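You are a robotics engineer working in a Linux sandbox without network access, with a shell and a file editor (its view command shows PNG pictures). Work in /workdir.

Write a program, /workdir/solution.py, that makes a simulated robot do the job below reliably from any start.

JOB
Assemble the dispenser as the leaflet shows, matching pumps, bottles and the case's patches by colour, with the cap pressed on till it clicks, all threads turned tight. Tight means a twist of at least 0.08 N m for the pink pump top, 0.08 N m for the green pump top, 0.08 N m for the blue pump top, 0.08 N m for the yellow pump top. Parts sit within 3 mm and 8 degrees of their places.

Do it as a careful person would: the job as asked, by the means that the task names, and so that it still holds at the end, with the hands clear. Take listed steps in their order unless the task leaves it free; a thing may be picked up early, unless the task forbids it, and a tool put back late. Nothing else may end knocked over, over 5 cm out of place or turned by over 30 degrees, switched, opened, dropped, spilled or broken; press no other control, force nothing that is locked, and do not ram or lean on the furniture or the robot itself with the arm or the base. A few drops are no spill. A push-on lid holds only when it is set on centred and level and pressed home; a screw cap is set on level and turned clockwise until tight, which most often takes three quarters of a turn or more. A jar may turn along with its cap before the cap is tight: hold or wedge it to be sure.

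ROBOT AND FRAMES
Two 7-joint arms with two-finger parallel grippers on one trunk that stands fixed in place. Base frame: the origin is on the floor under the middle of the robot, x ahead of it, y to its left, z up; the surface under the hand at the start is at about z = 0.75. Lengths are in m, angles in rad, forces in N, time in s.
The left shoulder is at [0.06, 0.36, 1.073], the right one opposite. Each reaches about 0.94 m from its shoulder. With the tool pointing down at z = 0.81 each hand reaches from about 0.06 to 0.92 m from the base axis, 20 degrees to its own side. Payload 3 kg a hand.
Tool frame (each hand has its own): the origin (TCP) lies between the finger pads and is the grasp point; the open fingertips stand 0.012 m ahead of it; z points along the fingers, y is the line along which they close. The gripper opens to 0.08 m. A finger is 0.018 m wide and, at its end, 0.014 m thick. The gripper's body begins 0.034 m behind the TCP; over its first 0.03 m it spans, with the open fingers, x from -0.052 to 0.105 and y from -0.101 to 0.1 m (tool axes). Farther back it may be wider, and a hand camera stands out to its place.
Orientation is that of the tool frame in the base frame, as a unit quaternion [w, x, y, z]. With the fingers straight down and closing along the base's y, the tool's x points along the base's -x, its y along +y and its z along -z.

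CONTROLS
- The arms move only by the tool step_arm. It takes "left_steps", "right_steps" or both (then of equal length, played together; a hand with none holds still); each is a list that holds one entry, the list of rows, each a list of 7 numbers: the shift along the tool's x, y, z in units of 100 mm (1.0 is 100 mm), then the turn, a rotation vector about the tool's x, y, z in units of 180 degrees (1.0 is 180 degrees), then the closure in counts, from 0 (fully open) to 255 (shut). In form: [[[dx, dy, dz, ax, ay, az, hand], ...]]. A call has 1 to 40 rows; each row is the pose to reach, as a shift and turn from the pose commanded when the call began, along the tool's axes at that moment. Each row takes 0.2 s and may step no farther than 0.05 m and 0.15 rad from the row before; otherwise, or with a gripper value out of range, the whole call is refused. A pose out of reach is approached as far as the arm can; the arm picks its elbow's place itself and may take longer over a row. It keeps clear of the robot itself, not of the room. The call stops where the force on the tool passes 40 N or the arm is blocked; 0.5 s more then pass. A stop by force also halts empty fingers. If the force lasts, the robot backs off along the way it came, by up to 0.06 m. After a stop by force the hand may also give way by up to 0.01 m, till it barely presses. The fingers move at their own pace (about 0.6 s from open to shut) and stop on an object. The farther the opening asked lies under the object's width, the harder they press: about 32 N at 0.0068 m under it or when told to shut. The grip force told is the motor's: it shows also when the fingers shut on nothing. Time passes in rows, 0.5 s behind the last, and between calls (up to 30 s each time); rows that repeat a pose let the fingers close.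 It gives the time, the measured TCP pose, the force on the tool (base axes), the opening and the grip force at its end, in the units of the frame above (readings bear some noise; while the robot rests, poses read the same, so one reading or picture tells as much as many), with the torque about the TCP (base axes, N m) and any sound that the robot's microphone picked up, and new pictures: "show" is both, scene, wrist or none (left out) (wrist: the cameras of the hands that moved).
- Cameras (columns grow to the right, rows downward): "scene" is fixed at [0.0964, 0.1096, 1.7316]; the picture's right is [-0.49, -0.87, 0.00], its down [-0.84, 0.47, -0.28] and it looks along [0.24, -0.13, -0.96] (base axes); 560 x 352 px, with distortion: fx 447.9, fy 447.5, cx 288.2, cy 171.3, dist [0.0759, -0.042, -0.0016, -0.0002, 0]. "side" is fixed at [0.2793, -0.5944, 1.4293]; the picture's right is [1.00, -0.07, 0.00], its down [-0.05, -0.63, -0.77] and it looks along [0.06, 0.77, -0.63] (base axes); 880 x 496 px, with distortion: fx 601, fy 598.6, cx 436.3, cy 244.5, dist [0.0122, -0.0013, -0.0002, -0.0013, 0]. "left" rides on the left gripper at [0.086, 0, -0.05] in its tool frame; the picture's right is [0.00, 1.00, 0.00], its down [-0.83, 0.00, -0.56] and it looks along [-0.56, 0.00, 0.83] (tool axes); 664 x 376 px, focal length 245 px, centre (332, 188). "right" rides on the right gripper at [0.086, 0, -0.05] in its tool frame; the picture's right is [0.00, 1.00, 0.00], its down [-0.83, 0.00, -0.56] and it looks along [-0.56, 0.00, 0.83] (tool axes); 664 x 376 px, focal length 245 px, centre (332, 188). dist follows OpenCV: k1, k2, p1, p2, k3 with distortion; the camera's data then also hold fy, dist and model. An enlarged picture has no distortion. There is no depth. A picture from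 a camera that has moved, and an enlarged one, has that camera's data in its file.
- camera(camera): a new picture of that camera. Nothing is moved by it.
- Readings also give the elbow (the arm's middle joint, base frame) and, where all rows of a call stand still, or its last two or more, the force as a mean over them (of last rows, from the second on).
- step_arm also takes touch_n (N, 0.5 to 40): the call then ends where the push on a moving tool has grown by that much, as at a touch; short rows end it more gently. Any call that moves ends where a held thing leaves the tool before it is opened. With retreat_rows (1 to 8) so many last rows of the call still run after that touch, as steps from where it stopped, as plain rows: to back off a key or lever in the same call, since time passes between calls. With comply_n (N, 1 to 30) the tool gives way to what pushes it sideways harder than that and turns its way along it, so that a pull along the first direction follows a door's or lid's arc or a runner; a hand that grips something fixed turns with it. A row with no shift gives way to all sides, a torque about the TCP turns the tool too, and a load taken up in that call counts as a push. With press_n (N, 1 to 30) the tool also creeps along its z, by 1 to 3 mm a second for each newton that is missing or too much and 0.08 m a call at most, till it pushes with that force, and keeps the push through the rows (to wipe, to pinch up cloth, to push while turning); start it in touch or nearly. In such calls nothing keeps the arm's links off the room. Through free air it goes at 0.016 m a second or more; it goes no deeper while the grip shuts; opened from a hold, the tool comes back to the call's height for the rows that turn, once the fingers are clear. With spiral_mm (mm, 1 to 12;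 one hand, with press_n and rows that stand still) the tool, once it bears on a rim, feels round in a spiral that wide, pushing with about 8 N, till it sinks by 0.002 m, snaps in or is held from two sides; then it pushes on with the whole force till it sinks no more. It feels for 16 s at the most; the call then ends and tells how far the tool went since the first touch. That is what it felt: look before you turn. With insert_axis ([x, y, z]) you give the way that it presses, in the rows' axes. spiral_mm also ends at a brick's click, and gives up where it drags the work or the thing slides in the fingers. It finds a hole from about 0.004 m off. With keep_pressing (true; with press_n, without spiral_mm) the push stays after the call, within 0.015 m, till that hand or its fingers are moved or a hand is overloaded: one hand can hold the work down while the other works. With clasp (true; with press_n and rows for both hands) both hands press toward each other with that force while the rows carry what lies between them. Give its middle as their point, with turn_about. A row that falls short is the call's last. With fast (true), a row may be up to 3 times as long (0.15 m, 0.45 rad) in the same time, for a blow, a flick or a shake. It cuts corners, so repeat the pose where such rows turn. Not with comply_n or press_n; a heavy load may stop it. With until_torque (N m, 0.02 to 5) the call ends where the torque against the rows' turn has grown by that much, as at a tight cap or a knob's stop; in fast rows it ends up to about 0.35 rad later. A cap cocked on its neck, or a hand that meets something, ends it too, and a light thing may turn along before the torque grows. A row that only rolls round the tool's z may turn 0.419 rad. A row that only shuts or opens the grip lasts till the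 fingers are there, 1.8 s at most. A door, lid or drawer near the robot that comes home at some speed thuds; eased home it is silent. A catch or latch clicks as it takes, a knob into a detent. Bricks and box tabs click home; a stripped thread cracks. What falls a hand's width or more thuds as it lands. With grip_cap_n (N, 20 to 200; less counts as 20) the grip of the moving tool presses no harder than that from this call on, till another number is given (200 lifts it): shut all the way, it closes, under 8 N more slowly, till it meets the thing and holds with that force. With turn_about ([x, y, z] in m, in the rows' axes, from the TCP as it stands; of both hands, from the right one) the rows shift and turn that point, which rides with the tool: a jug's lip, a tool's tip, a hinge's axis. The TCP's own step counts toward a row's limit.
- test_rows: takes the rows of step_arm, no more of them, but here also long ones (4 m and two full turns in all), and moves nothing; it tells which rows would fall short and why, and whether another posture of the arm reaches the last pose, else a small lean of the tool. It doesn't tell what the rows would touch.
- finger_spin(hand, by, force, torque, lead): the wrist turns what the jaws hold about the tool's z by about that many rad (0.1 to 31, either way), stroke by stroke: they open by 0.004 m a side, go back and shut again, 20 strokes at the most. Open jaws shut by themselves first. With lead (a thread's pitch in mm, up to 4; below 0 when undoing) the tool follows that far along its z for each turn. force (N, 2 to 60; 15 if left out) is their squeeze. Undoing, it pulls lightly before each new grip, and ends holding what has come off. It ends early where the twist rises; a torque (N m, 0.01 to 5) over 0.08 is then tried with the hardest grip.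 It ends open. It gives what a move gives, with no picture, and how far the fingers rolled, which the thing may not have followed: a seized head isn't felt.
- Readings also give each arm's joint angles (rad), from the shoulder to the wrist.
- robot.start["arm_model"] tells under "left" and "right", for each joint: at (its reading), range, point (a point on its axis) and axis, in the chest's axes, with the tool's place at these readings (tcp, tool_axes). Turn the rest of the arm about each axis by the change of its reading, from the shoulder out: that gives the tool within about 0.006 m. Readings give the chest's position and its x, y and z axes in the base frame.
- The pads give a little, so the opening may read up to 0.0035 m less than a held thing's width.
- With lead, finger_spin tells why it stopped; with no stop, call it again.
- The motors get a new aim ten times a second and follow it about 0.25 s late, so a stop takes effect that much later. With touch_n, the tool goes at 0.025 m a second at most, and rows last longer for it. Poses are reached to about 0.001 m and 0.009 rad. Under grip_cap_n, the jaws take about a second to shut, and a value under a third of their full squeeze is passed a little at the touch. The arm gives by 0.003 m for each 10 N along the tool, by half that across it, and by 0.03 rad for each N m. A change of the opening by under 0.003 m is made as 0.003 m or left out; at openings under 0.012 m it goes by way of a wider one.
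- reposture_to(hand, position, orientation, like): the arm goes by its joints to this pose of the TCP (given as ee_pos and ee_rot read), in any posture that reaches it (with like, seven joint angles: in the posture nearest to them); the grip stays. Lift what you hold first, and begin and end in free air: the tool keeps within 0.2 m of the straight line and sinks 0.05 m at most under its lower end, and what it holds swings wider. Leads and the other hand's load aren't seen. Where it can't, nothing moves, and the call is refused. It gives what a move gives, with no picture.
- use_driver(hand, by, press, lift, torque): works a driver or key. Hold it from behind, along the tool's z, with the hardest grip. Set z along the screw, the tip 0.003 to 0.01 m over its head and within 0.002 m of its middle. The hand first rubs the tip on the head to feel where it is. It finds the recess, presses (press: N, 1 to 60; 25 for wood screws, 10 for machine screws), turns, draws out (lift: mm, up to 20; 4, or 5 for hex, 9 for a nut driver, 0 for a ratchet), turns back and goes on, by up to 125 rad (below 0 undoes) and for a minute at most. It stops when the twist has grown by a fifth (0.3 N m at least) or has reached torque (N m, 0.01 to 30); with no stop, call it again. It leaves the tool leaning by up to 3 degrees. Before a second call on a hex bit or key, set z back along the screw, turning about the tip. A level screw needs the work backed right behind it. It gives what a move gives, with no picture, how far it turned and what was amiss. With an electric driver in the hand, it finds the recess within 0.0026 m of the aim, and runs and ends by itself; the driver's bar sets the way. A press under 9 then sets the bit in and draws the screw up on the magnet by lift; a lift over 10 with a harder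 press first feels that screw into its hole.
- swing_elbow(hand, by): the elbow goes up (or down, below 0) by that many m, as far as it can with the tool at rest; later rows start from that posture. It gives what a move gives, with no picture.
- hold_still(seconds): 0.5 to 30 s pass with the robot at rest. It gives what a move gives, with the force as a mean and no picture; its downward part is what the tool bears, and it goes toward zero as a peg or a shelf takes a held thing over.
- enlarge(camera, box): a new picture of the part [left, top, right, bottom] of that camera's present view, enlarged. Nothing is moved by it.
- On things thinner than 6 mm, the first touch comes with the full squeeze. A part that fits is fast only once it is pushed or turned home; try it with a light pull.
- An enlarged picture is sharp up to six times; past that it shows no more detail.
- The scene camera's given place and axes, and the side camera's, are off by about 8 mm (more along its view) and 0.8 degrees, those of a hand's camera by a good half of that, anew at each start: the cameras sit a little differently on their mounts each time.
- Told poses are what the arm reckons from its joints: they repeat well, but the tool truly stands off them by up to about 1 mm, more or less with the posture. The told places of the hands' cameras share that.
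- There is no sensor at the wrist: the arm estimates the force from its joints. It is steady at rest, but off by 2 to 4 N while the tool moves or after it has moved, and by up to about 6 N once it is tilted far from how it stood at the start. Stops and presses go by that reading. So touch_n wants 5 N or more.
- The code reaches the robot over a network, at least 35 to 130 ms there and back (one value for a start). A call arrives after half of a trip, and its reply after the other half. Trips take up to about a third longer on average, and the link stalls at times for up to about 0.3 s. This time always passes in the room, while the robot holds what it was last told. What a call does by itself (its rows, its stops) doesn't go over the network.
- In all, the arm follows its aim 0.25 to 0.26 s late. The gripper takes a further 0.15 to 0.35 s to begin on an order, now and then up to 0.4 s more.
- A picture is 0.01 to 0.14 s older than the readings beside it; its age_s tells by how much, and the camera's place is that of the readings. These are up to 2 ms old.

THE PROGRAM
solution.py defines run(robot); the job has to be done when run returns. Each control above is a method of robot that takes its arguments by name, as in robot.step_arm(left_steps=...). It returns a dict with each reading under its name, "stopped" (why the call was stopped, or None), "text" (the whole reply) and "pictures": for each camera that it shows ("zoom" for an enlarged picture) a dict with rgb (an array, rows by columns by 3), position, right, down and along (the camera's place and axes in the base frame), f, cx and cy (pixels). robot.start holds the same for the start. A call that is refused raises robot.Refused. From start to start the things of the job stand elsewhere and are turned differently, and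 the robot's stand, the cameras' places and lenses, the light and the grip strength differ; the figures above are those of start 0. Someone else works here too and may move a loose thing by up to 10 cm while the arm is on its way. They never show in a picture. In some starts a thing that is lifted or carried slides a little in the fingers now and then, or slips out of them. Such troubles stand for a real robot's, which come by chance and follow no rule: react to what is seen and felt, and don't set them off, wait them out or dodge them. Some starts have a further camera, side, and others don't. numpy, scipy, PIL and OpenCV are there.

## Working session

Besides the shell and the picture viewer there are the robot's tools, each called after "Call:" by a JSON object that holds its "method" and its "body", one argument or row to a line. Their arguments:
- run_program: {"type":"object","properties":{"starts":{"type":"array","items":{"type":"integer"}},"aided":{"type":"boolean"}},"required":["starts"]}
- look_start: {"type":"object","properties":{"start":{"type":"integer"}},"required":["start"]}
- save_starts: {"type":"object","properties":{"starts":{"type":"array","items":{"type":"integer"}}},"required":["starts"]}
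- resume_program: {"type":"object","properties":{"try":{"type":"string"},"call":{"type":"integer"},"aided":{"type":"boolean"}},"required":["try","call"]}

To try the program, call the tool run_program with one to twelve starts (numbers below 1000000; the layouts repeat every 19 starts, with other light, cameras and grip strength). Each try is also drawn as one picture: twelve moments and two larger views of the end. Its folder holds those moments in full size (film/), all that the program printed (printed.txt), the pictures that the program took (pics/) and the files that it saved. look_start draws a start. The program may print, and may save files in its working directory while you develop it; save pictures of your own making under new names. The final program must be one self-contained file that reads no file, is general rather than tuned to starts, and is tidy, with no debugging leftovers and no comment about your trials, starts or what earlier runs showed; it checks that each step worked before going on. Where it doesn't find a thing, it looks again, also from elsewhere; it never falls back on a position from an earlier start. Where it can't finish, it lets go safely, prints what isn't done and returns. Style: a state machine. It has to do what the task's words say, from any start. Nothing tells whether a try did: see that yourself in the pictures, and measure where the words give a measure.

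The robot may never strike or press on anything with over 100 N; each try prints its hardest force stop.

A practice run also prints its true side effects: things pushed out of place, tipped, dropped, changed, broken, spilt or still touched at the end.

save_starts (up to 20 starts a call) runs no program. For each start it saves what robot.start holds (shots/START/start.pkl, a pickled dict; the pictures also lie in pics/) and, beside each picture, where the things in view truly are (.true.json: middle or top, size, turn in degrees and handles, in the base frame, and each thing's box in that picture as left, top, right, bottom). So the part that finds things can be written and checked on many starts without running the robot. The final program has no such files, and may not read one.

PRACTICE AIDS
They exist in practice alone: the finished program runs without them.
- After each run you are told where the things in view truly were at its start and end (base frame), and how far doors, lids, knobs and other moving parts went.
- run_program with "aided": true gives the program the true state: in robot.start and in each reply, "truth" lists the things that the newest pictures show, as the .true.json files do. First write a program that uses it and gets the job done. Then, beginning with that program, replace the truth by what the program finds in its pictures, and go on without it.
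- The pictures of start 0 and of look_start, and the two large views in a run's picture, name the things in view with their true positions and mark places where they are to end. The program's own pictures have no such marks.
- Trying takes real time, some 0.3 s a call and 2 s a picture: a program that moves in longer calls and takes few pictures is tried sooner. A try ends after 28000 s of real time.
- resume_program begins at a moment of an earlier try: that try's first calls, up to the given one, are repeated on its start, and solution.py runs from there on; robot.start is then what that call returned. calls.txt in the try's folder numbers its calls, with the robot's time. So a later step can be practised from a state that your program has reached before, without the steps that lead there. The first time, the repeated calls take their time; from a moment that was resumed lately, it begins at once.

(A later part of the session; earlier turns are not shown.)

Call:
{"method": "run_program", "body": {
  "starts": [304,305,306,307,308,309,310,311,312,313]
}}

```text
start 304: the program ran to its end; ended at 594 s after 319 calls; force stops 0; side effects: none; picture: runs/031_start304/film.png
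truly, at the start (base frame, m): dispenser case middle [0.423, 0.054, 0.78], turned -96.0 degrees; pink travel bottle middle [0.406, 0.194, 0.806], turned -101.0 degrees; green travel bottle middle [0.426, 0.3, 0.806], turned -101.0 degrees; blue travel bottle middle [0.427, 0.125, 0.806], turned 100.0 degrees; yellow travel bottle middle [0.416, 0.247, 0.806], turned -101.0 degrees; pink pump top middle [0.379, -0.102, 0.819], turned -93.0 degrees; green pump top middle [0.374, -0.21, 0.819], turned -93.0 degrees; blue pump top middle [0.381, -0.048, 0.819], turned -93.0 degrees; yellow pump top middle [0.376, -0.156, 0.819], turned -93.0 degrees; dispenser cap middle [0.32, 0.217, 0.796], turned -120.0 degrees; hand soap pump middle [0.776, -0.136, 0.937], slid to -0.0 (shut 0.0, open 0.013); dispenser leaflet middle [0.596, 0.068, 0.883], turned -88.0 degrees; hand soap bottle collar middle [0.784, -0.143, 0.836], turned -132.0 degrees; pump rack middle [0.378, -0.129, 0.794], turned -93.0 degrees; round cap middle [0.783, -0.05, 0.829], turned -82.0 degrees; pointed cap middle [0.777, -0.015, 0.841], turned -90.0 degrees
truly, at the end (base frame, m): dispenser case middle [0.429, 0.051, 0.78], turned -98.0 degrees; pink travel bottle middle [0.419, 0.065, 0.797], turned -98.0 degrees; green travel bottle middle [0.415, 0.04, 0.797], turned -98.0 degrees; blue travel bottle middle [0.441, 0.037, 0.797], turned -8.0 degrees; yellow travel bottle middle [0.444, 0.062, 0.797], turned -98.0 degrees; pink pump top middle [0.418, 0.065, 0.813], turned -98.0 degrees; green pump top middle [0.414, 0.04, 0.813], turned -99.0 degrees; blue pump top middle [0.44, 0.037, 0.813], turned -99.0 degrees; yellow pump top middle [0.444, 0.062, 0.813], turned -101.0 degrees; dispenser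 cap middle [0.429, 0.051, 0.835], turned -98.0 degrees; dispenser leaflet middle [0.596, 0.068, 0.883], turned -88.0 degrees; pump rack middle [0.378, -0.129, 0.794], turned -93.0 degrees; bottle board middle [0.372, 0.228, 0.763], turned -101.0 degrees; right desk drawer middle [0.44, 0.047, 0.649], slid to 0.0 (shut 0.0, open 0.35); hand soap pump middle [0.776, -0.136, 0.937], slid to -0.0 (shut 0.0, open 0.013); round cap middle [0.783, -0.05, 0.829], turned -82.0 degrees
truly, parts that move: hand soap pump slides from 0 (shut) to 13 (open) mm: -0 at the start, -0 to -0 on the way, -0 at the end; sprayer button slides from 0 (shut) to 4 (open) mm: -0 at the start, -0 to -0 on the way, -0 at the end; right desk drawer slides from 0 (shut) to 350 (open) mm: 0 at the start, 0 to 0 on the way, 0 at the end
The dispenser is assembled.

start 305: the program ran to its end; ended at 638 s after 353 calls; force stops 0; side effects: none; picture: runs/031_start305/film.png
truly, at the start (base frame, m): dispenser case middle [0.464, -0.026, 0.78], turned -87.0 degrees; pink travel bottle middle [0.512, 0.146, 0.806], turned 127.0 degrees; green travel bottle middle [0.472, 0.368, 0.762], turned 2.0 degrees; blue travel bottle middle [0.509, 0.076, 0.806], turned -152.0 degrees; yellow travel bottle middle [0.48, 0.207, 0.806], turned -90.0 degrees; pink pump top middle [0.489, -0.173, 0.819], turned -92.0 degrees; green pump top middle [0.486, -0.281, 0.819], turned -92.0 degrees; blue pump top middle [0.491, -0.119, 0.819], turned -92.0 degrees; yellow pump top middle [0.488, -0.227, 0.819], turned -92.0 degrees; dispenser cap middle [0.367, 0.214, 0.796], turned 76.0 degrees; dispenser leaflet middle [0.659, -0.109, 0.883], turned -90.0 degrees; hand soap pump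 middle [0.826, -0.186, 0.937], slid to -0.0 (shut 0.0, open 0.013); pump rack middle [0.489, -0.2, 0.794], turned -92.0 degrees; crumpled tissue middle [0.722, 0.319, 0.757], its own corners [[0.655, 0.332, 0.76], [0.708, 0.255, 0.758], [0.788, 0.299, 0.756], [0.753, 0.386, 0.755]], 74% lying open; leather pouch middle [0.853, 0.098, 0.789]; USB plug middle [0.866, 0.246, 0.758], turned 82.0 degrees
truly, at the end (base frame, m): dispenser case middle [0.463, -0.027, 0.78], turned -86.0 degrees; pink travel bottle middle [0.449, -0.014, 0.797], turned 4.0 degrees; green travel bottle middle [0.451, -0.04, 0.797], turned -176.0 degrees; blue travel bottle middle [0.476, -0.038, 0.797], turned -176.0 degrees; yellow travel bottle middle [0.475, -0.013, 0.797], turned -86.0 degrees; pink pump top middle [0.449, -0.014, 0.813], turned -88.0 degrees; green pump top middle [0.451, -0.04, 0.813], turned -89.0 degrees; blue pump top middle [0.476, -0.038, 0.813], turned -85.0 degrees; yellow pump top middle [0.475, -0.013, 0.813], turned -89.0 degrees; dispenser cap middle [0.463, -0.027, 0.835], turned 94.0 degrees; dispenser leaflet middle [0.659, -0.109, 0.883], turned -90.0 degrees; pump rack middle [0.489, -0.2, 0.794], turned -92.0 degrees; bottle board middle [0.44, 0.18, 0.763], turned -90.0 degrees; right desk drawer middle [0.49, -0.003, 0.649], slid to 0.0 (shut 0.0, open 0.35); hand soap pump middle [0.826, -0.186, 0.937], slid to -0.0 (shut 0.0, open 0.013); pointed cap middle [0.826, -0.065, 0.841], turned -90.0 degrees
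truly, parts that move: hand soap pump slides from 0 (shut) to 13 (open) mm: -0 at the start, -0 to -0 on the way, -0 at the end; right desk drawer slides from 0 (shut) to 350 (open) mm: 0 at the start, 0 to 0 on the way, 0 at the end; left desk drawer slides from 0 (shut) to 350 (open) mm: 0 at the start, 0 to 0 on the way, 0 at the end
The dispenser is assembled.

start 306: the program ran to its end; ended at 702 s after 378 calls; force stops 0; side effects: none; picture: runs/031_start306/film.png
truly, at the start (base frame, m): dispenser case middle [0.436, 0.008, 0.78], turned -63.0 degrees; pink travel bottle middle [0.41, 0.154, 0.806], turned -98.0 degrees; green travel bottle middle [0.511, 0.255, 0.762], turned 176.0 degrees; blue travel bottle middle [0.372, 0.085, 0.806], turned -153.0 degrees; yellow travel bottle middle [0.417, 0.207, 0.806], turned -98.0 degrees; pink pump top middle [0.406, -0.152, 0.819], turned -84.0 degrees; green pump top middle [0.417, -0.26, 0.819], turned -84.0 degrees; blue pump top middle [0.401, -0.099, 0.819], turned -84.0 degrees; yellow pump top middle [0.412, -0.206, 0.819], turned -84.0 degrees; dispenser cap middle [0.313, 0.164, 0.796], turned 8.0 degrees; hand soap pump middle [0.776, -0.186, 0.937], slid to -0.0 (shut 0.0, open 0.013); hand soap bottle collar middle [0.784, -0.193, 0.836], turned -132.0 degrees; dispenser leaflet middle [0.6, 0.022, 0.883], turned -89.0 degrees; pump rack middle [0.409, -0.179, 0.794], turned -84.0 degrees; hand soap bottle middle [0.784, -0.193, 0.828], turned -132.0 degrees; bottle board middle [0.374, 0.186, 0.763], turned -98.0 degrees
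truly, at the end (base frame, m): dispenser case middle [0.437, 0.012, 0.78], turned -62.0 degrees; pink travel bottle middle [0.42, 0.017, 0.797], turned -152.0 degrees; green travel bottle middle [0.432, -0.005, 0.797], turned 28.0 degrees; blue travel bottle middle [0.455, 0.007, 0.797], turned 28.0 degrees; yellow travel bottle middle [0.443, 0.03, 0.797], turned -62.0 degrees; pink pump top middle [0.42, 0.017, 0.813], turned -51.0 degrees; green pump top middle [0.432, -0.005, 0.813], turned -64.0 degrees; blue pump top middle [0.455, 0.007, 0.813], turned -62.0 degrees; yellow pump top middle [0.442, 0.029, 0.813], turned -67.0 degrees; dispenser cap middle [0.437, 0.012, 0.835], turned 28.0 degrees; dispenser leaflet middle [0.6, 0.022, 0.883], turned -89.0 degrees; pump rack middle [0.409, -0.179, 0.794], turned -84.0 degrees; bottle board middle [0.373, 0.187, 0.763], turned -99.0 degrees; right desk drawer middle [0.44, -0.003, 0.649], slid to 0.0 (shut 0.0, open 0.35); pointed cap middle [0.776, -0.065, 0.841], turned -90.0 degrees; hand soap pump middle [0.776, -0.186, 0.937], slid to -0.0 (shut 0.0, open 0.013)
truly, parts that move: hand soap pump slides from 0 (shut) to 13 (open) mm: -0 at the start, -0 to -0 on the way, -0 at the end; right desk drawer slides from 0 (shut) to 350 (open) mm: 0 at the start, 0 to 0 on the way, 0 at the end; left desk drawer slides from 0 (shut) to 350 (open) mm: 0 at the start, 0 to 0 on the way, 0 at the end
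The green bottle has slid in the fingers, and is taken anew.
The dispenser is assembled.

start 307: the program ran to its end; ended at 596 s after 323 calls; force stops 0; side effects: none; picture: runs/031_start307/film.png
truly, at the start (base frame, m): dispenser case middle [0.49, -0.058, 0.78], turned -107.0 degrees; pink travel bottle middle [0.495, 0.086, 0.806], turned -89.0 degrees; green travel bottle middle [0.426, 0.285, 0.762], turned 135.0 degrees; blue travel bottle middle [0.496, 0.032, 0.806], turned -89.0 degrees; yellow travel bottle middle [0.494, 0.14, 0.806], turned -89.0 degrees; pink pump top middle [0.436, -0.207, 0.819], turned -87.0 degrees; green pump top middle [0.441, -0.315, 0.819], turned -87.0 degrees; blue pump top middle [0.434, -0.153, 0.819], turned -87.0 degrees; yellow pump top middle [0.439, -0.261, 0.819], turned -87.0 degrees; dispenser cap middle [0.404, 0.085, 0.796], turned -13.0 degrees; pump rack middle [0.438, -0.234, 0.794], turned -87.0 degrees; crumpled tissue middle [0.722, 0.269, 0.757], its own corners [[0.655, 0.282, 0.76], [0.708, 0.205, 0.758], [0.788, 0.249, 0.756], [0.753, 0.336, 0.755]], 74% lying open; dispenser leaflet middle [0.654, -0.062, 0.883], turned -91.0 degrees; bottle board middle [0.454, 0.112, 0.763], turned -89.0 degrees; hair tie middle [0.785, 0.365, 0.752]; USB plug middle [0.866, 0.196, 0.758], turned 82.0 degrees
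truly, at the end (base frame, m): dispenser case middle [0.488, -0.063, 0.78], turned -103.0 degrees; pink travel bottle middle [0.478, -0.048, 0.797], turned -13.0 degrees; green travel bottle middle [0.472, -0.072, 0.797], turned -13.0 degrees; blue travel bottle middle [0.497, -0.078, 0.797], turned -13.0 degrees; yellow travel bottle middle [0.504, -0.053, 0.797], turned -13.0 degrees; pink pump top middle [0.477, -0.048, 0.813], turned -105.0 degrees; green pump top middle [0.472, -0.072, 0.813], turned -104.0 degrees; blue pump top middle [0.497, -0.078, 0.813], turned -106.0 degrees; yellow pump top middle [0.503, -0.053, 0.813], turned -106.0 degrees; dispenser cap middle [0.488, -0.063, 0.835], turned -13.0 degrees; dispenser leaflet middle [0.654, -0.062, 0.883], turned -91.0 degrees; pump rack middle [0.437, -0.234, 0.794], turned -87.0 degrees; bottle board middle [0.454, 0.113, 0.763], turned -90.0 degrees; right desk drawer middle [0.49, -0.053, 0.649], slid to 0.0 (shut 0.0, open 0.35); hand soap pump middle [0.826, -0.236, 0.937], slid to -0.0 (shut 0.0, open 0.013); hand soap bottle collar middle [0.834, -0.243, 0.836], turned -132.0 degrees
truly, parts that move: right desk drawer slides from 0 (shut) to 350 (open) mm: 0 at the start, 0 to 0 on the way, 0 at the end; sprayer button slides from 0 (shut) to 4 (open) mm: -0 at the start, -0 to -0 on the way, -0 at the end; laptop lid turns from 0 (shut) to 135 (open) degrees: -0 at the start, -0 to -0 on the way, -0 at the end; hand soap pump slides from 0 (shut) to 13 (open) mm: -0 at the start, -0 to -0 on the way, -0 at the end
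The dispenser is assembled.

start 308: the program ran to its end; ended at 634 s after 348 calls; force stops 0; side effects: none; picture: runs/031_start308/film.png
truly, at the start (base frame, m): dispenser case middle [0.415, -0.06, 0.78], turned -78.0 degrees; pink travel bottle middle [0.393, 0.115, 0.806], turned 49.0 degrees; green travel bottle middle [0.436, 0.221, 0.762], turned -150.0 degrees; blue travel bottle middle [0.376, 0.047, 0.806], turned -77.0 degrees; yellow travel bottle middle [0.352, 0.152, 0.806], turned -77.0 degrees; pink pump top middle [0.372, -0.21, 0.819], turned -82.0 degrees; green pump top middle [0.386, -0.317, 0.819], turned -82.0 degrees; blue pump top middle [0.365, -0.157, 0.819], turned -82.0 degrees; yellow pump top middle [0.379, -0.264, 0.819], turned -82.0 degrees; dispenser cap middle [0.259, 0.064, 0.796], turned 156.0 degrees; hand soap pump middle [0.726, -0.236, 0.937], slid to -0.0 (shut 0.0, open 0.013); hand soap bottle collar middle [0.734, -0.243, 0.836], turned -132.0 degrees; leather pouch middle [0.753, 0.048, 0.789]; dispenser leaflet middle [0.565, -0.06, 0.883], turned -90.0 degrees; hand soap bottle middle [0.734, -0.243, 0.828], turned -132.0 degrees; clear sprayer hood middle [0.795, -0.065, 0.844], turned -80.0 degrees
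truly, at the end (base frame, m): dispenser case middle [0.417, -0.058, 0.78], turned -78.0 degrees; pink travel bottle middle [0.402, -0.048, 0.797], turned 12.0 degrees; green travel bottle middle [0.407, -0.073, 0.797], turned -168.0 degrees; blue travel bottle middle [0.432, -0.068, 0.797], turned -77.0 degrees; yellow travel bottle middle [0.426, -0.043, 0.797], turned -78.0 degrees; pink pump top middle [0.401, -0.048, 0.813], turned -77.0 degrees; green pump top middle [0.407, -0.073, 0.813], turned -79.0 degrees; blue pump top middle [0.432, -0.068, 0.813], turned -79.0 degrees; yellow pump top middle [0.426, -0.043, 0.813], turned -79.0 degrees; dispenser cap middle [0.417, -0.058, 0.835], turned -168.0 degrees; dispenser leaflet middle [0.565, -0.06, 0.883], turned -90.0 degrees; pump rack middle [0.376, -0.237, 0.794], turned -82.0 degrees; bottle board middle [0.319, 0.119, 0.763], turned -79.0 degrees; pointed cap middle [0.726, -0.115, 0.841], turned -90.0 degrees; hand soap pump middle [0.726, -0.236, 0.937], slid to -0.0 (shut 0.0, open 0.013); right desk drawer middle [0.39, -0.053, 0.649], slid to 0.0 (shut 0.0, open 0.35)
truly, parts that move: hand soap pump slides from 0 (shut) to 13 (open) mm: -0 at the start, -0 to -0 on the way, -0 at the end; sprayer button slides from 0 (shut) to 4 (open) mm: -0 at the start, -0 to -0 on the way, -0 at the end; right desk drawer slides from 0 (shut) to 350 (open) mm: 0 at the start, 0 to 0 on the way, 0 at the end; left desk drawer slides from 0 (shut) to 350 (open) mm: 0 at the start, 0 to 0 on the way, 0 at the end
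The dispenser is assembled.

start 309: the program ran to its end; ended at 600 s after 330 calls; force stops 0; side effects: none; picture: runs/031_start309/film.png
truly, at the start (base frame, m): dispenser case middle [0.383, 0.093, 0.78], turned -104.0 degrees; pink travel bottle middle [0.386, 0.242, 0.806], turned -100.0 degrees; green travel bottle middle [0.445, 0.43, 0.762], turned -106.0 degrees; blue travel bottle middle [0.377, 0.188, 0.806], turned -100.0 degrees; yellow travel bottle middle [0.396, 0.295, 0.806], turned -100.0 degrees; pink pump top middle [0.353, -0.075, 0.819], turned -99.0 degrees; green pump top middle [0.337, -0.182, 0.819], turned -99.0 degrees; blue pump top middle [0.361, -0.022, 0.819], turned -99.0 degrees; yellow pump top middle [0.345, -0.129, 0.819], turned -99.0 degrees; dispenser cap middle [0.328, 0.366, 0.796], turned 169.0 degrees; bottle board middle [0.352, 0.275, 0.763], turned -100.0 degrees; pump rack middle [0.349, -0.102, 0.794], turned -99.0 degrees; crumpled tissue middle [0.622, 0.419, 0.757], its own corners [[0.555, 0.432, 0.76], [0.608, 0.355, 0.758], [0.688, 0.399, 0.756], [0.653, 0.486, 0.755]], 74% lying open; dispenser leaflet middle [0.565, 0.09, 0.883], turned -90.0 degrees; hair tie middle [0.685, 0.515, 0.752]; hair tie crimp middle [0.683, 0.53, 0.752], turned 134.0 degrees
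truly, at the end (base frame, m): dispenser case middle [0.38, 0.099, 0.78], turned -104.0 degrees; pink travel bottle middle [0.37, 0.115, 0.797], turned -104.0 degrees; green travel bottle middle [0.364, 0.09, 0.797], turned -104.0 degrees; blue travel bottle middle [0.389, 0.083, 0.797], turned -104.0 degrees; yellow travel bottle middle [0.395, 0.108, 0.797], turned -104.0 degrees; pink pump top middle [0.37, 0.115, 0.813], turned -105.0 degrees; green pump top middle [0.363, 0.09, 0.813], turned -104.0 degrees; blue pump top middle [0.389, 0.084, 0.813], turned -107.0 degrees; yellow pump top middle [0.395, 0.109, 0.813], turned -103.0 degrees; dispenser cap middle [0.38, 0.099, 0.835], turned 166.0 degrees; dispenser leaflet middle [0.565, 0.09, 0.883], turned -90.0 degrees; pump rack middle [0.349, -0.102, 0.794], turned -99.0 degrees; bottle board middle [0.351, 0.276, 0.763], turned -102.0 degrees; right desk drawer middle [0.39, 0.097, 0.649], slid to 0.0 (shut 0.0, open 0.35); hand soap pump middle [0.726, -0.086, 0.937], slid to -0.0 (shut 0.0, open 0.013); hand soap bottle collar middle [0.734, -0.093, 0.836], turned -132.0 degrees
truly, parts that move: hand soap pump slides from 0 (shut) to 13 (open) mm: -0 at the start, -0 to -0 on the way, -0 at the end; right desk drawer slides from 0 (shut) to 350 (open) mm: 0 at the start, 0 to 0 on the way, 0 at the end
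The dispenser is assembled.

start 310: the program ran to its end; ended at 772 s after 418 calls; force stops 0; side effects: none; picture: runs/031_start310/film.png
truly, at the start (base frame, m): dispenser case middle [0.73, 0.0, 0.78], turned -116.0 degrees; pink travel bottle middle [0.723, 0.153, 0.806], turned -85.0 degrees; green travel bottle middle [0.668, 0.356, 0.762], turned 149.0 degrees; blue travel bottle middle [0.728, 0.099, 0.806], turned -85.0 degrees; yellow travel bottle middle [0.719, 0.206, 0.806], turned -85.0 degrees; pink pump top middle [0.716, -0.162, 0.819], turned -96.0 degrees; green pump top middle [0.705, -0.27, 0.819], turned -96.0 degrees; blue pump top middle [0.721, -0.109, 0.819], turned -96.0 degrees; yellow pump top middle [0.71, -0.216, 0.819], turned -96.0 degrees; dispenser cap middle [0.66, 0.138, 0.796], turned 114.0 degrees; bottle board middle [0.681, 0.176, 0.763], turned -85.0 degrees; pump rack middle [0.713, -0.189, 0.794], turned -96.0 degrees
truly, at the end (base frame, m): dispenser case middle [0.733, 0.001, 0.78], turned -116.0 degrees; pink travel bottle middle [0.727, 0.018, 0.797], turned -26.0 degrees; green travel bottle middle [0.715, -0.005, 0.797], turned -26.0 degrees; blue travel bottle middle [0.739, -0.016, 0.797], turned 64.0 degrees; yellow travel bottle middle [0.75, 0.007, 0.797], turned 154.0 degrees; pink pump top middle [0.727, 0.018, 0.813], turned -120.0 degrees; green pump top middle [0.715, -0.005, 0.813], turned -113.0 degrees; blue pump top middle [0.738, -0.016, 0.813], turned -118.0 degrees; yellow pump top middle [0.75, 0.007, 0.813], turned -120.0 degrees; dispenser cap middle [0.648, 0.013, 0.779], turned -173.0 degrees; bottle board middle [0.68, 0.176, 0.763], turned -85.0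 degrees
truly, parts that move: right desk drawer slides from 0 (shut) to 350 (open) mm: 0 at the start, 0 to 0 on the way, 0 at the end; hand soap pump slides from 0 (shut) to 13 (open) mm: -0 at the start, -0 to -0 on the way, -0 at the end; left desk drawer slides from 0 (shut) to 350 (open) mm: 0 at the start, 0 to 0 on the way, 0 at the end
Setback (move the cap to the case): the left arm was stopped: stopped in row 9 (left hand): the held thing left the tool; the commanded pose is now the measured one
Setback (move the cap to the case): the cap is not to be seen
Setback (move the cap to the case): the cap is not to be seen
Setback (move the cap to the case): the cap is not to be seen
Setback (move the cap to the case): the cap is not to be seen
Setback (move the cap to the case): the cap is not to be seen
Setback (move the cap to the case): the cap is not to be seen
Not done: the cap is not pressed on.

start 311: the program ran to its end; ended at 588 s after 307 calls; force stops 0; side effects: none; picture: runs/031_start311/film.png
truly, at the start (base frame, m): dispenser case middle [0.398, -0.018, 0.78], turned -97.0 degrees; pink travel bottle middle [0.385, 0.138, 0.806], turned -83.0 degrees; green travel bottle middle [0.373, 0.246, 0.806], turned -83.0 degrees; blue travel bottle middle [0.392, 0.085, 0.806], turned -83.0 degrees; yellow travel bottle middle [0.415, 0.206, 0.806], turned -28.0 degrees; pink pump top middle [0.358, -0.161, 0.819], turned -99.0 degrees; green pump top middle [0.342, -0.268, 0.819], turned -99.0 degrees; blue pump top middle [0.367, -0.107, 0.819], turned -99.0 degrees; yellow pump top middle [0.35, -0.214, 0.819], turned -99.0 degrees; dispenser cap middle [0.248, 0.134, 0.793], turned -31.0 degrees; hand soap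 pump middle [0.726, -0.186, 0.937], slid to -0.0 (shut 0.0, open 0.013); hand soap bottle collar middle [0.734, -0.193, 0.836], turned -132.0 degrees; dispenser leaflet middle [0.555, 0.017, 0.883], turned -91.0 degrees; crumpled tissue middle [0.622, 0.319, 0.757], its own corners [[0.555, 0.332, 0.76], [0.608, 0.255, 0.758], [0.688, 0.299, 0.756], [0.653, 0.386, 0.755]], 74% lying open; hand soap bottle middle [0.734, -0.193, 0.828], turned -132.0 degrees; bottle board middle [0.343, 0.161, 0.763], turned -83.0 degrees
truly, at the end (base frame, m): dispenser case middle [0.396, -0.018, 0.78], turned -96.0 degrees; pink travel bottle middle [0.384, -0.003, 0.797], turned -96.0 degrees; green travel bottle middle [0.382, -0.029, 0.797], turned -6.0 degrees; blue travel bottle middle [0.407, -0.032, 0.797], turned -96.0 degrees; yellow travel bottle middle [0.41, -0.006, 0.797], turned -96.0 degrees; pink pump top middle [0.384, -0.003, 0.813], turned -95.0 degrees; green pump top middle [0.381, -0.029, 0.813], turned -94.0 degrees; blue pump top middle [0.407, -0.031, 0.813], turned -94.0 degrees; yellow pump top middle [0.409, -0.006, 0.813], turned -98.0 degrees; dispenser cap middle [0.396, -0.018, 0.835], turned -6.0 degrees; dispenser leaflet middle [0.555, 0.017, 0.883], turned -91.0 degrees; pump rack middle [0.355, -0.189, 0.794], turned -99.0 degrees; bottle board middle [0.343, 0.161, 0.763], turned -84.0 degrees; right desk drawer middle [0.39, -0.003, 0.649], slid to 0.0 (shut 0.0, open 0.35); hand soap pump middle [0.726, -0.186, 0.937], slid to -0.0 (shut 0.0, open 0.013); hand soap bottle collar middle [0.734, -0.193, 0.836], turned -132.0 degrees
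truly, parts that move: hand soap pump slides from 0 (shut) to 13 (open) mm: -0 at the start, -0 to -0 on the way, -0 at the end; sprayer button slides from 0 (shut) to 4 (open) mm: -0 at the start, -0 to -0 on the way, -0 at the end; right desk drawer slides from 0 (shut) to 350 (open) mm: 0 at the start, 0 to 0 on the way, 0 at the end
The dispenser is assembled.

start 312: the program ran to its end; ended at 603 s after 309 calls; force stops 0; side effects: none; picture: runs/031_start312/film.png
truly, at the start (base frame, m): dispenser case middle [0.5, 0.042, 0.78], turned -103.0 degrees; pink travel bottle middle [0.474, 0.186, 0.806], turned -97.0 degrees; green travel bottle middle [0.471, 0.387, 0.762], turned 10.0 degrees; blue travel bottle middle [0.467, 0.132, 0.806], turned -97.0 degrees; yellow travel bottle middle [0.481, 0.239, 0.806], turned -97.0 degrees; pink pump top middle [0.425, -0.122, 0.819], turned -84.0 degrees; green pump top middle [0.436, -0.23, 0.819], turned -84.0 degrees; blue pump top middle [0.42, -0.068, 0.819], turned -84.0 degrees; yellow pump top middle [0.431, -0.176, 0.819], turned -84.0 degrees; dispenser cap middle [0.384, 0.3, 0.796], turned 48.0 degrees; pump rack middle [0.428, -0.149, 0.794], turned -84.0 degrees; bottle board middle [0.438, 0.218, 0.763], turned -97.0 degrees; crumpled tissue middle [0.722, 0.369, 0.757], its own corners [[0.655, 0.382, 0.76], [0.708, 0.305, 0.758], [0.788, 0.349, 0.756], [0.753, 0.436, 0.755]], 74% lying open; dispenser leaflet middle [0.654, 0.062, 0.883], turned -90.0 degrees; hand soap pump middle [0.826, -0.136, 0.937], slid to -0.0 (shut 0.0, open 0.013); hand soap bottle collar middle [0.834, -0.143, 0.836], turned -132.0 degrees
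truly, at the end (base frame, m): dispenser case middle [0.5, 0.04, 0.78], turned -101.0 degrees; pink travel bottle middle [0.49, 0.055, 0.797], turned -101.0 degrees; green travel bottle middle [0.485, 0.029, 0.797], turned 169.0 degrees; blue travel bottle middle [0.51, 0.025, 0.797], turned -101.0 degrees; yellow travel bottle middle [0.516, 0.05, 0.797], turned -101.0 degrees; pink pump top middle [0.49, 0.055, 0.813], turned -105.0 degrees; green pump top middle [0.485, 0.029, 0.813], turned -97.0 degrees; blue pump top middle [0.509, 0.025, 0.813], turned -105.0 degrees; yellow pump top middle [0.515, 0.05, 0.813], turned -104.0 degrees; dispenser cap middle [0.5, 0.04, 0.835], turned 79.0 degrees; dispenser leaflet middle [0.654, 0.062, 0.883], turned -90.0 degrees; pump rack middle [0.428, -0.149, 0.794], turned -84.0 degrees; bottle board middle [0.437, 0.217, 0.763], turned -98.0 degrees; right desk drawer middle [0.49, 0.047, 0.649], slid to 0.0 (shut 0.0, open 0.35); hand soap pump middle [0.826, -0.136, 0.937], slid to -0.0 (shut 0.0, open 0.013); hand soap bottle collar middle [0.834, -0.143, 0.836], turned -132.0 degrees
truly, parts that move: hand soap pump slides from 0 (shut) to 13 (open) mm: -0 at the start, -0 to -0 on the way, -0 at the end; right desk drawer slides from 0 (shut) to 350 (open) mm: 0 at the start, 0 to 0 on the way, 0 at the end
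The dispenser is assembled.

start 313: the program ran to its end; ended at 689 s after 362 calls; force stops 0; side effects: none; picture: runs/031_start313/film.png
truly, at the start (base frame, m): dispenser case middle [0.413, -0.01, 0.78], turned -71.0 degrees; pink travel bottle middle [0.431, 0.144, 0.806], turned -92.0 degrees; green travel bottle middle [0.475, 0.245, 0.806], turned 128.0 degrees; blue travel bottle middle [0.463, 0.073, 0.806], turned 80.0 degrees; yellow travel bottle middle [0.467, 0.199, 0.806], turned -65.0 degrees; pink pump top middle [0.375, -0.159, 0.819], turned -86.0 degrees; green pump top middle [0.382, -0.267, 0.819], turned -86.0 degrees; blue pump top middle [0.371, -0.105, 0.819], turned -86.0 degrees; yellow pump top middle [0.378, -0.213, 0.819], turned -86.0 degrees; dispenser cap middle [0.318, 0.113, 0.796], turned -140.0 degrees; hand soap pump middle [0.776, -0.186, 0.937], slid to -0.0 (shut 0.0, open 0.013); hand soap bottle collar middle [0.784, -0.193, 0.836], turned -132.0 degrees; hand soap bottle middle [0.784, -0.193, 0.828], turned -132.0 degrees; pump rack middle [0.377, -0.186, 0.794], turned -86.0 degrees; bottle board middle [0.393, 0.172, 0.763], turned -92.0 degrees; dispenser leaflet middle [0.601, -0.002, 0.883], turned -90.0 degrees
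truly, at the end (base frame, m): dispenser case middle [0.414, -0.009, 0.78], turned -72.0 degrees; pink travel bottle middle [0.398, -0.001, 0.797], turned -162.0 degrees; green travel bottle middle [0.406, -0.026, 0.797], turned 18.0 degrees; blue travel bottle middle [0.43, -0.017, 0.797], turned 18.0 degrees; yellow travel bottle middle [0.422, 0.007, 0.797], turned -162.0 degrees; pink pump top middle [0.397, -0.001, 0.813], turned -75.0 degrees; green pump top middle [0.406, -0.026, 0.813], turned -71.0 degrees; blue pump top middle [0.43, -0.017, 0.813], turned -74.0 degrees; yellow pump top middle [0.421, 0.007, 0.813], turned -78.0 degrees; dispenser cap middle [0.414, -0.009, 0.835], turned -162.0 degrees; dispenser leaflet middle [0.601, -0.002, 0.883], turned -90.0 degrees; pump rack middle [0.377, -0.186, 0.794], turned -86.0 degrees; bottle board middle [0.392, 0.171, 0.763], turned -93.0 degrees; right desk drawer middle [0.44, -0.003, 0.649], slid to 0.0 (shut 0.0, open 0.35); hand soap pump middle [0.776, -0.186, 0.937], slid to -0.0 (shut 0.0, open 0.013); hand soap bottle collar middle [0.784, -0.193, 0.836], turned -132.0 degrees
truly, parts that move: hand soap pump slides from 0 (shut) to 13 (open) mm: -0 at the start, -0 to -0 on the way, -0 at the end; sprayer button slides from 0 (shut) to 4 (open) mm: -0 at the start, -0 to -0 on the way, -0 at the end; right desk drawer slides from 0 (shut) to 350 (open) mm: 0 at the start, 0 to 0 on the way, 0 at the end
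Setback (move the yellow bottle): the left arm was stopped: stopped in row 20 (left hand): the held thing left the tool; the commanded pose is now the measured one
The dispenser is assembled.
```

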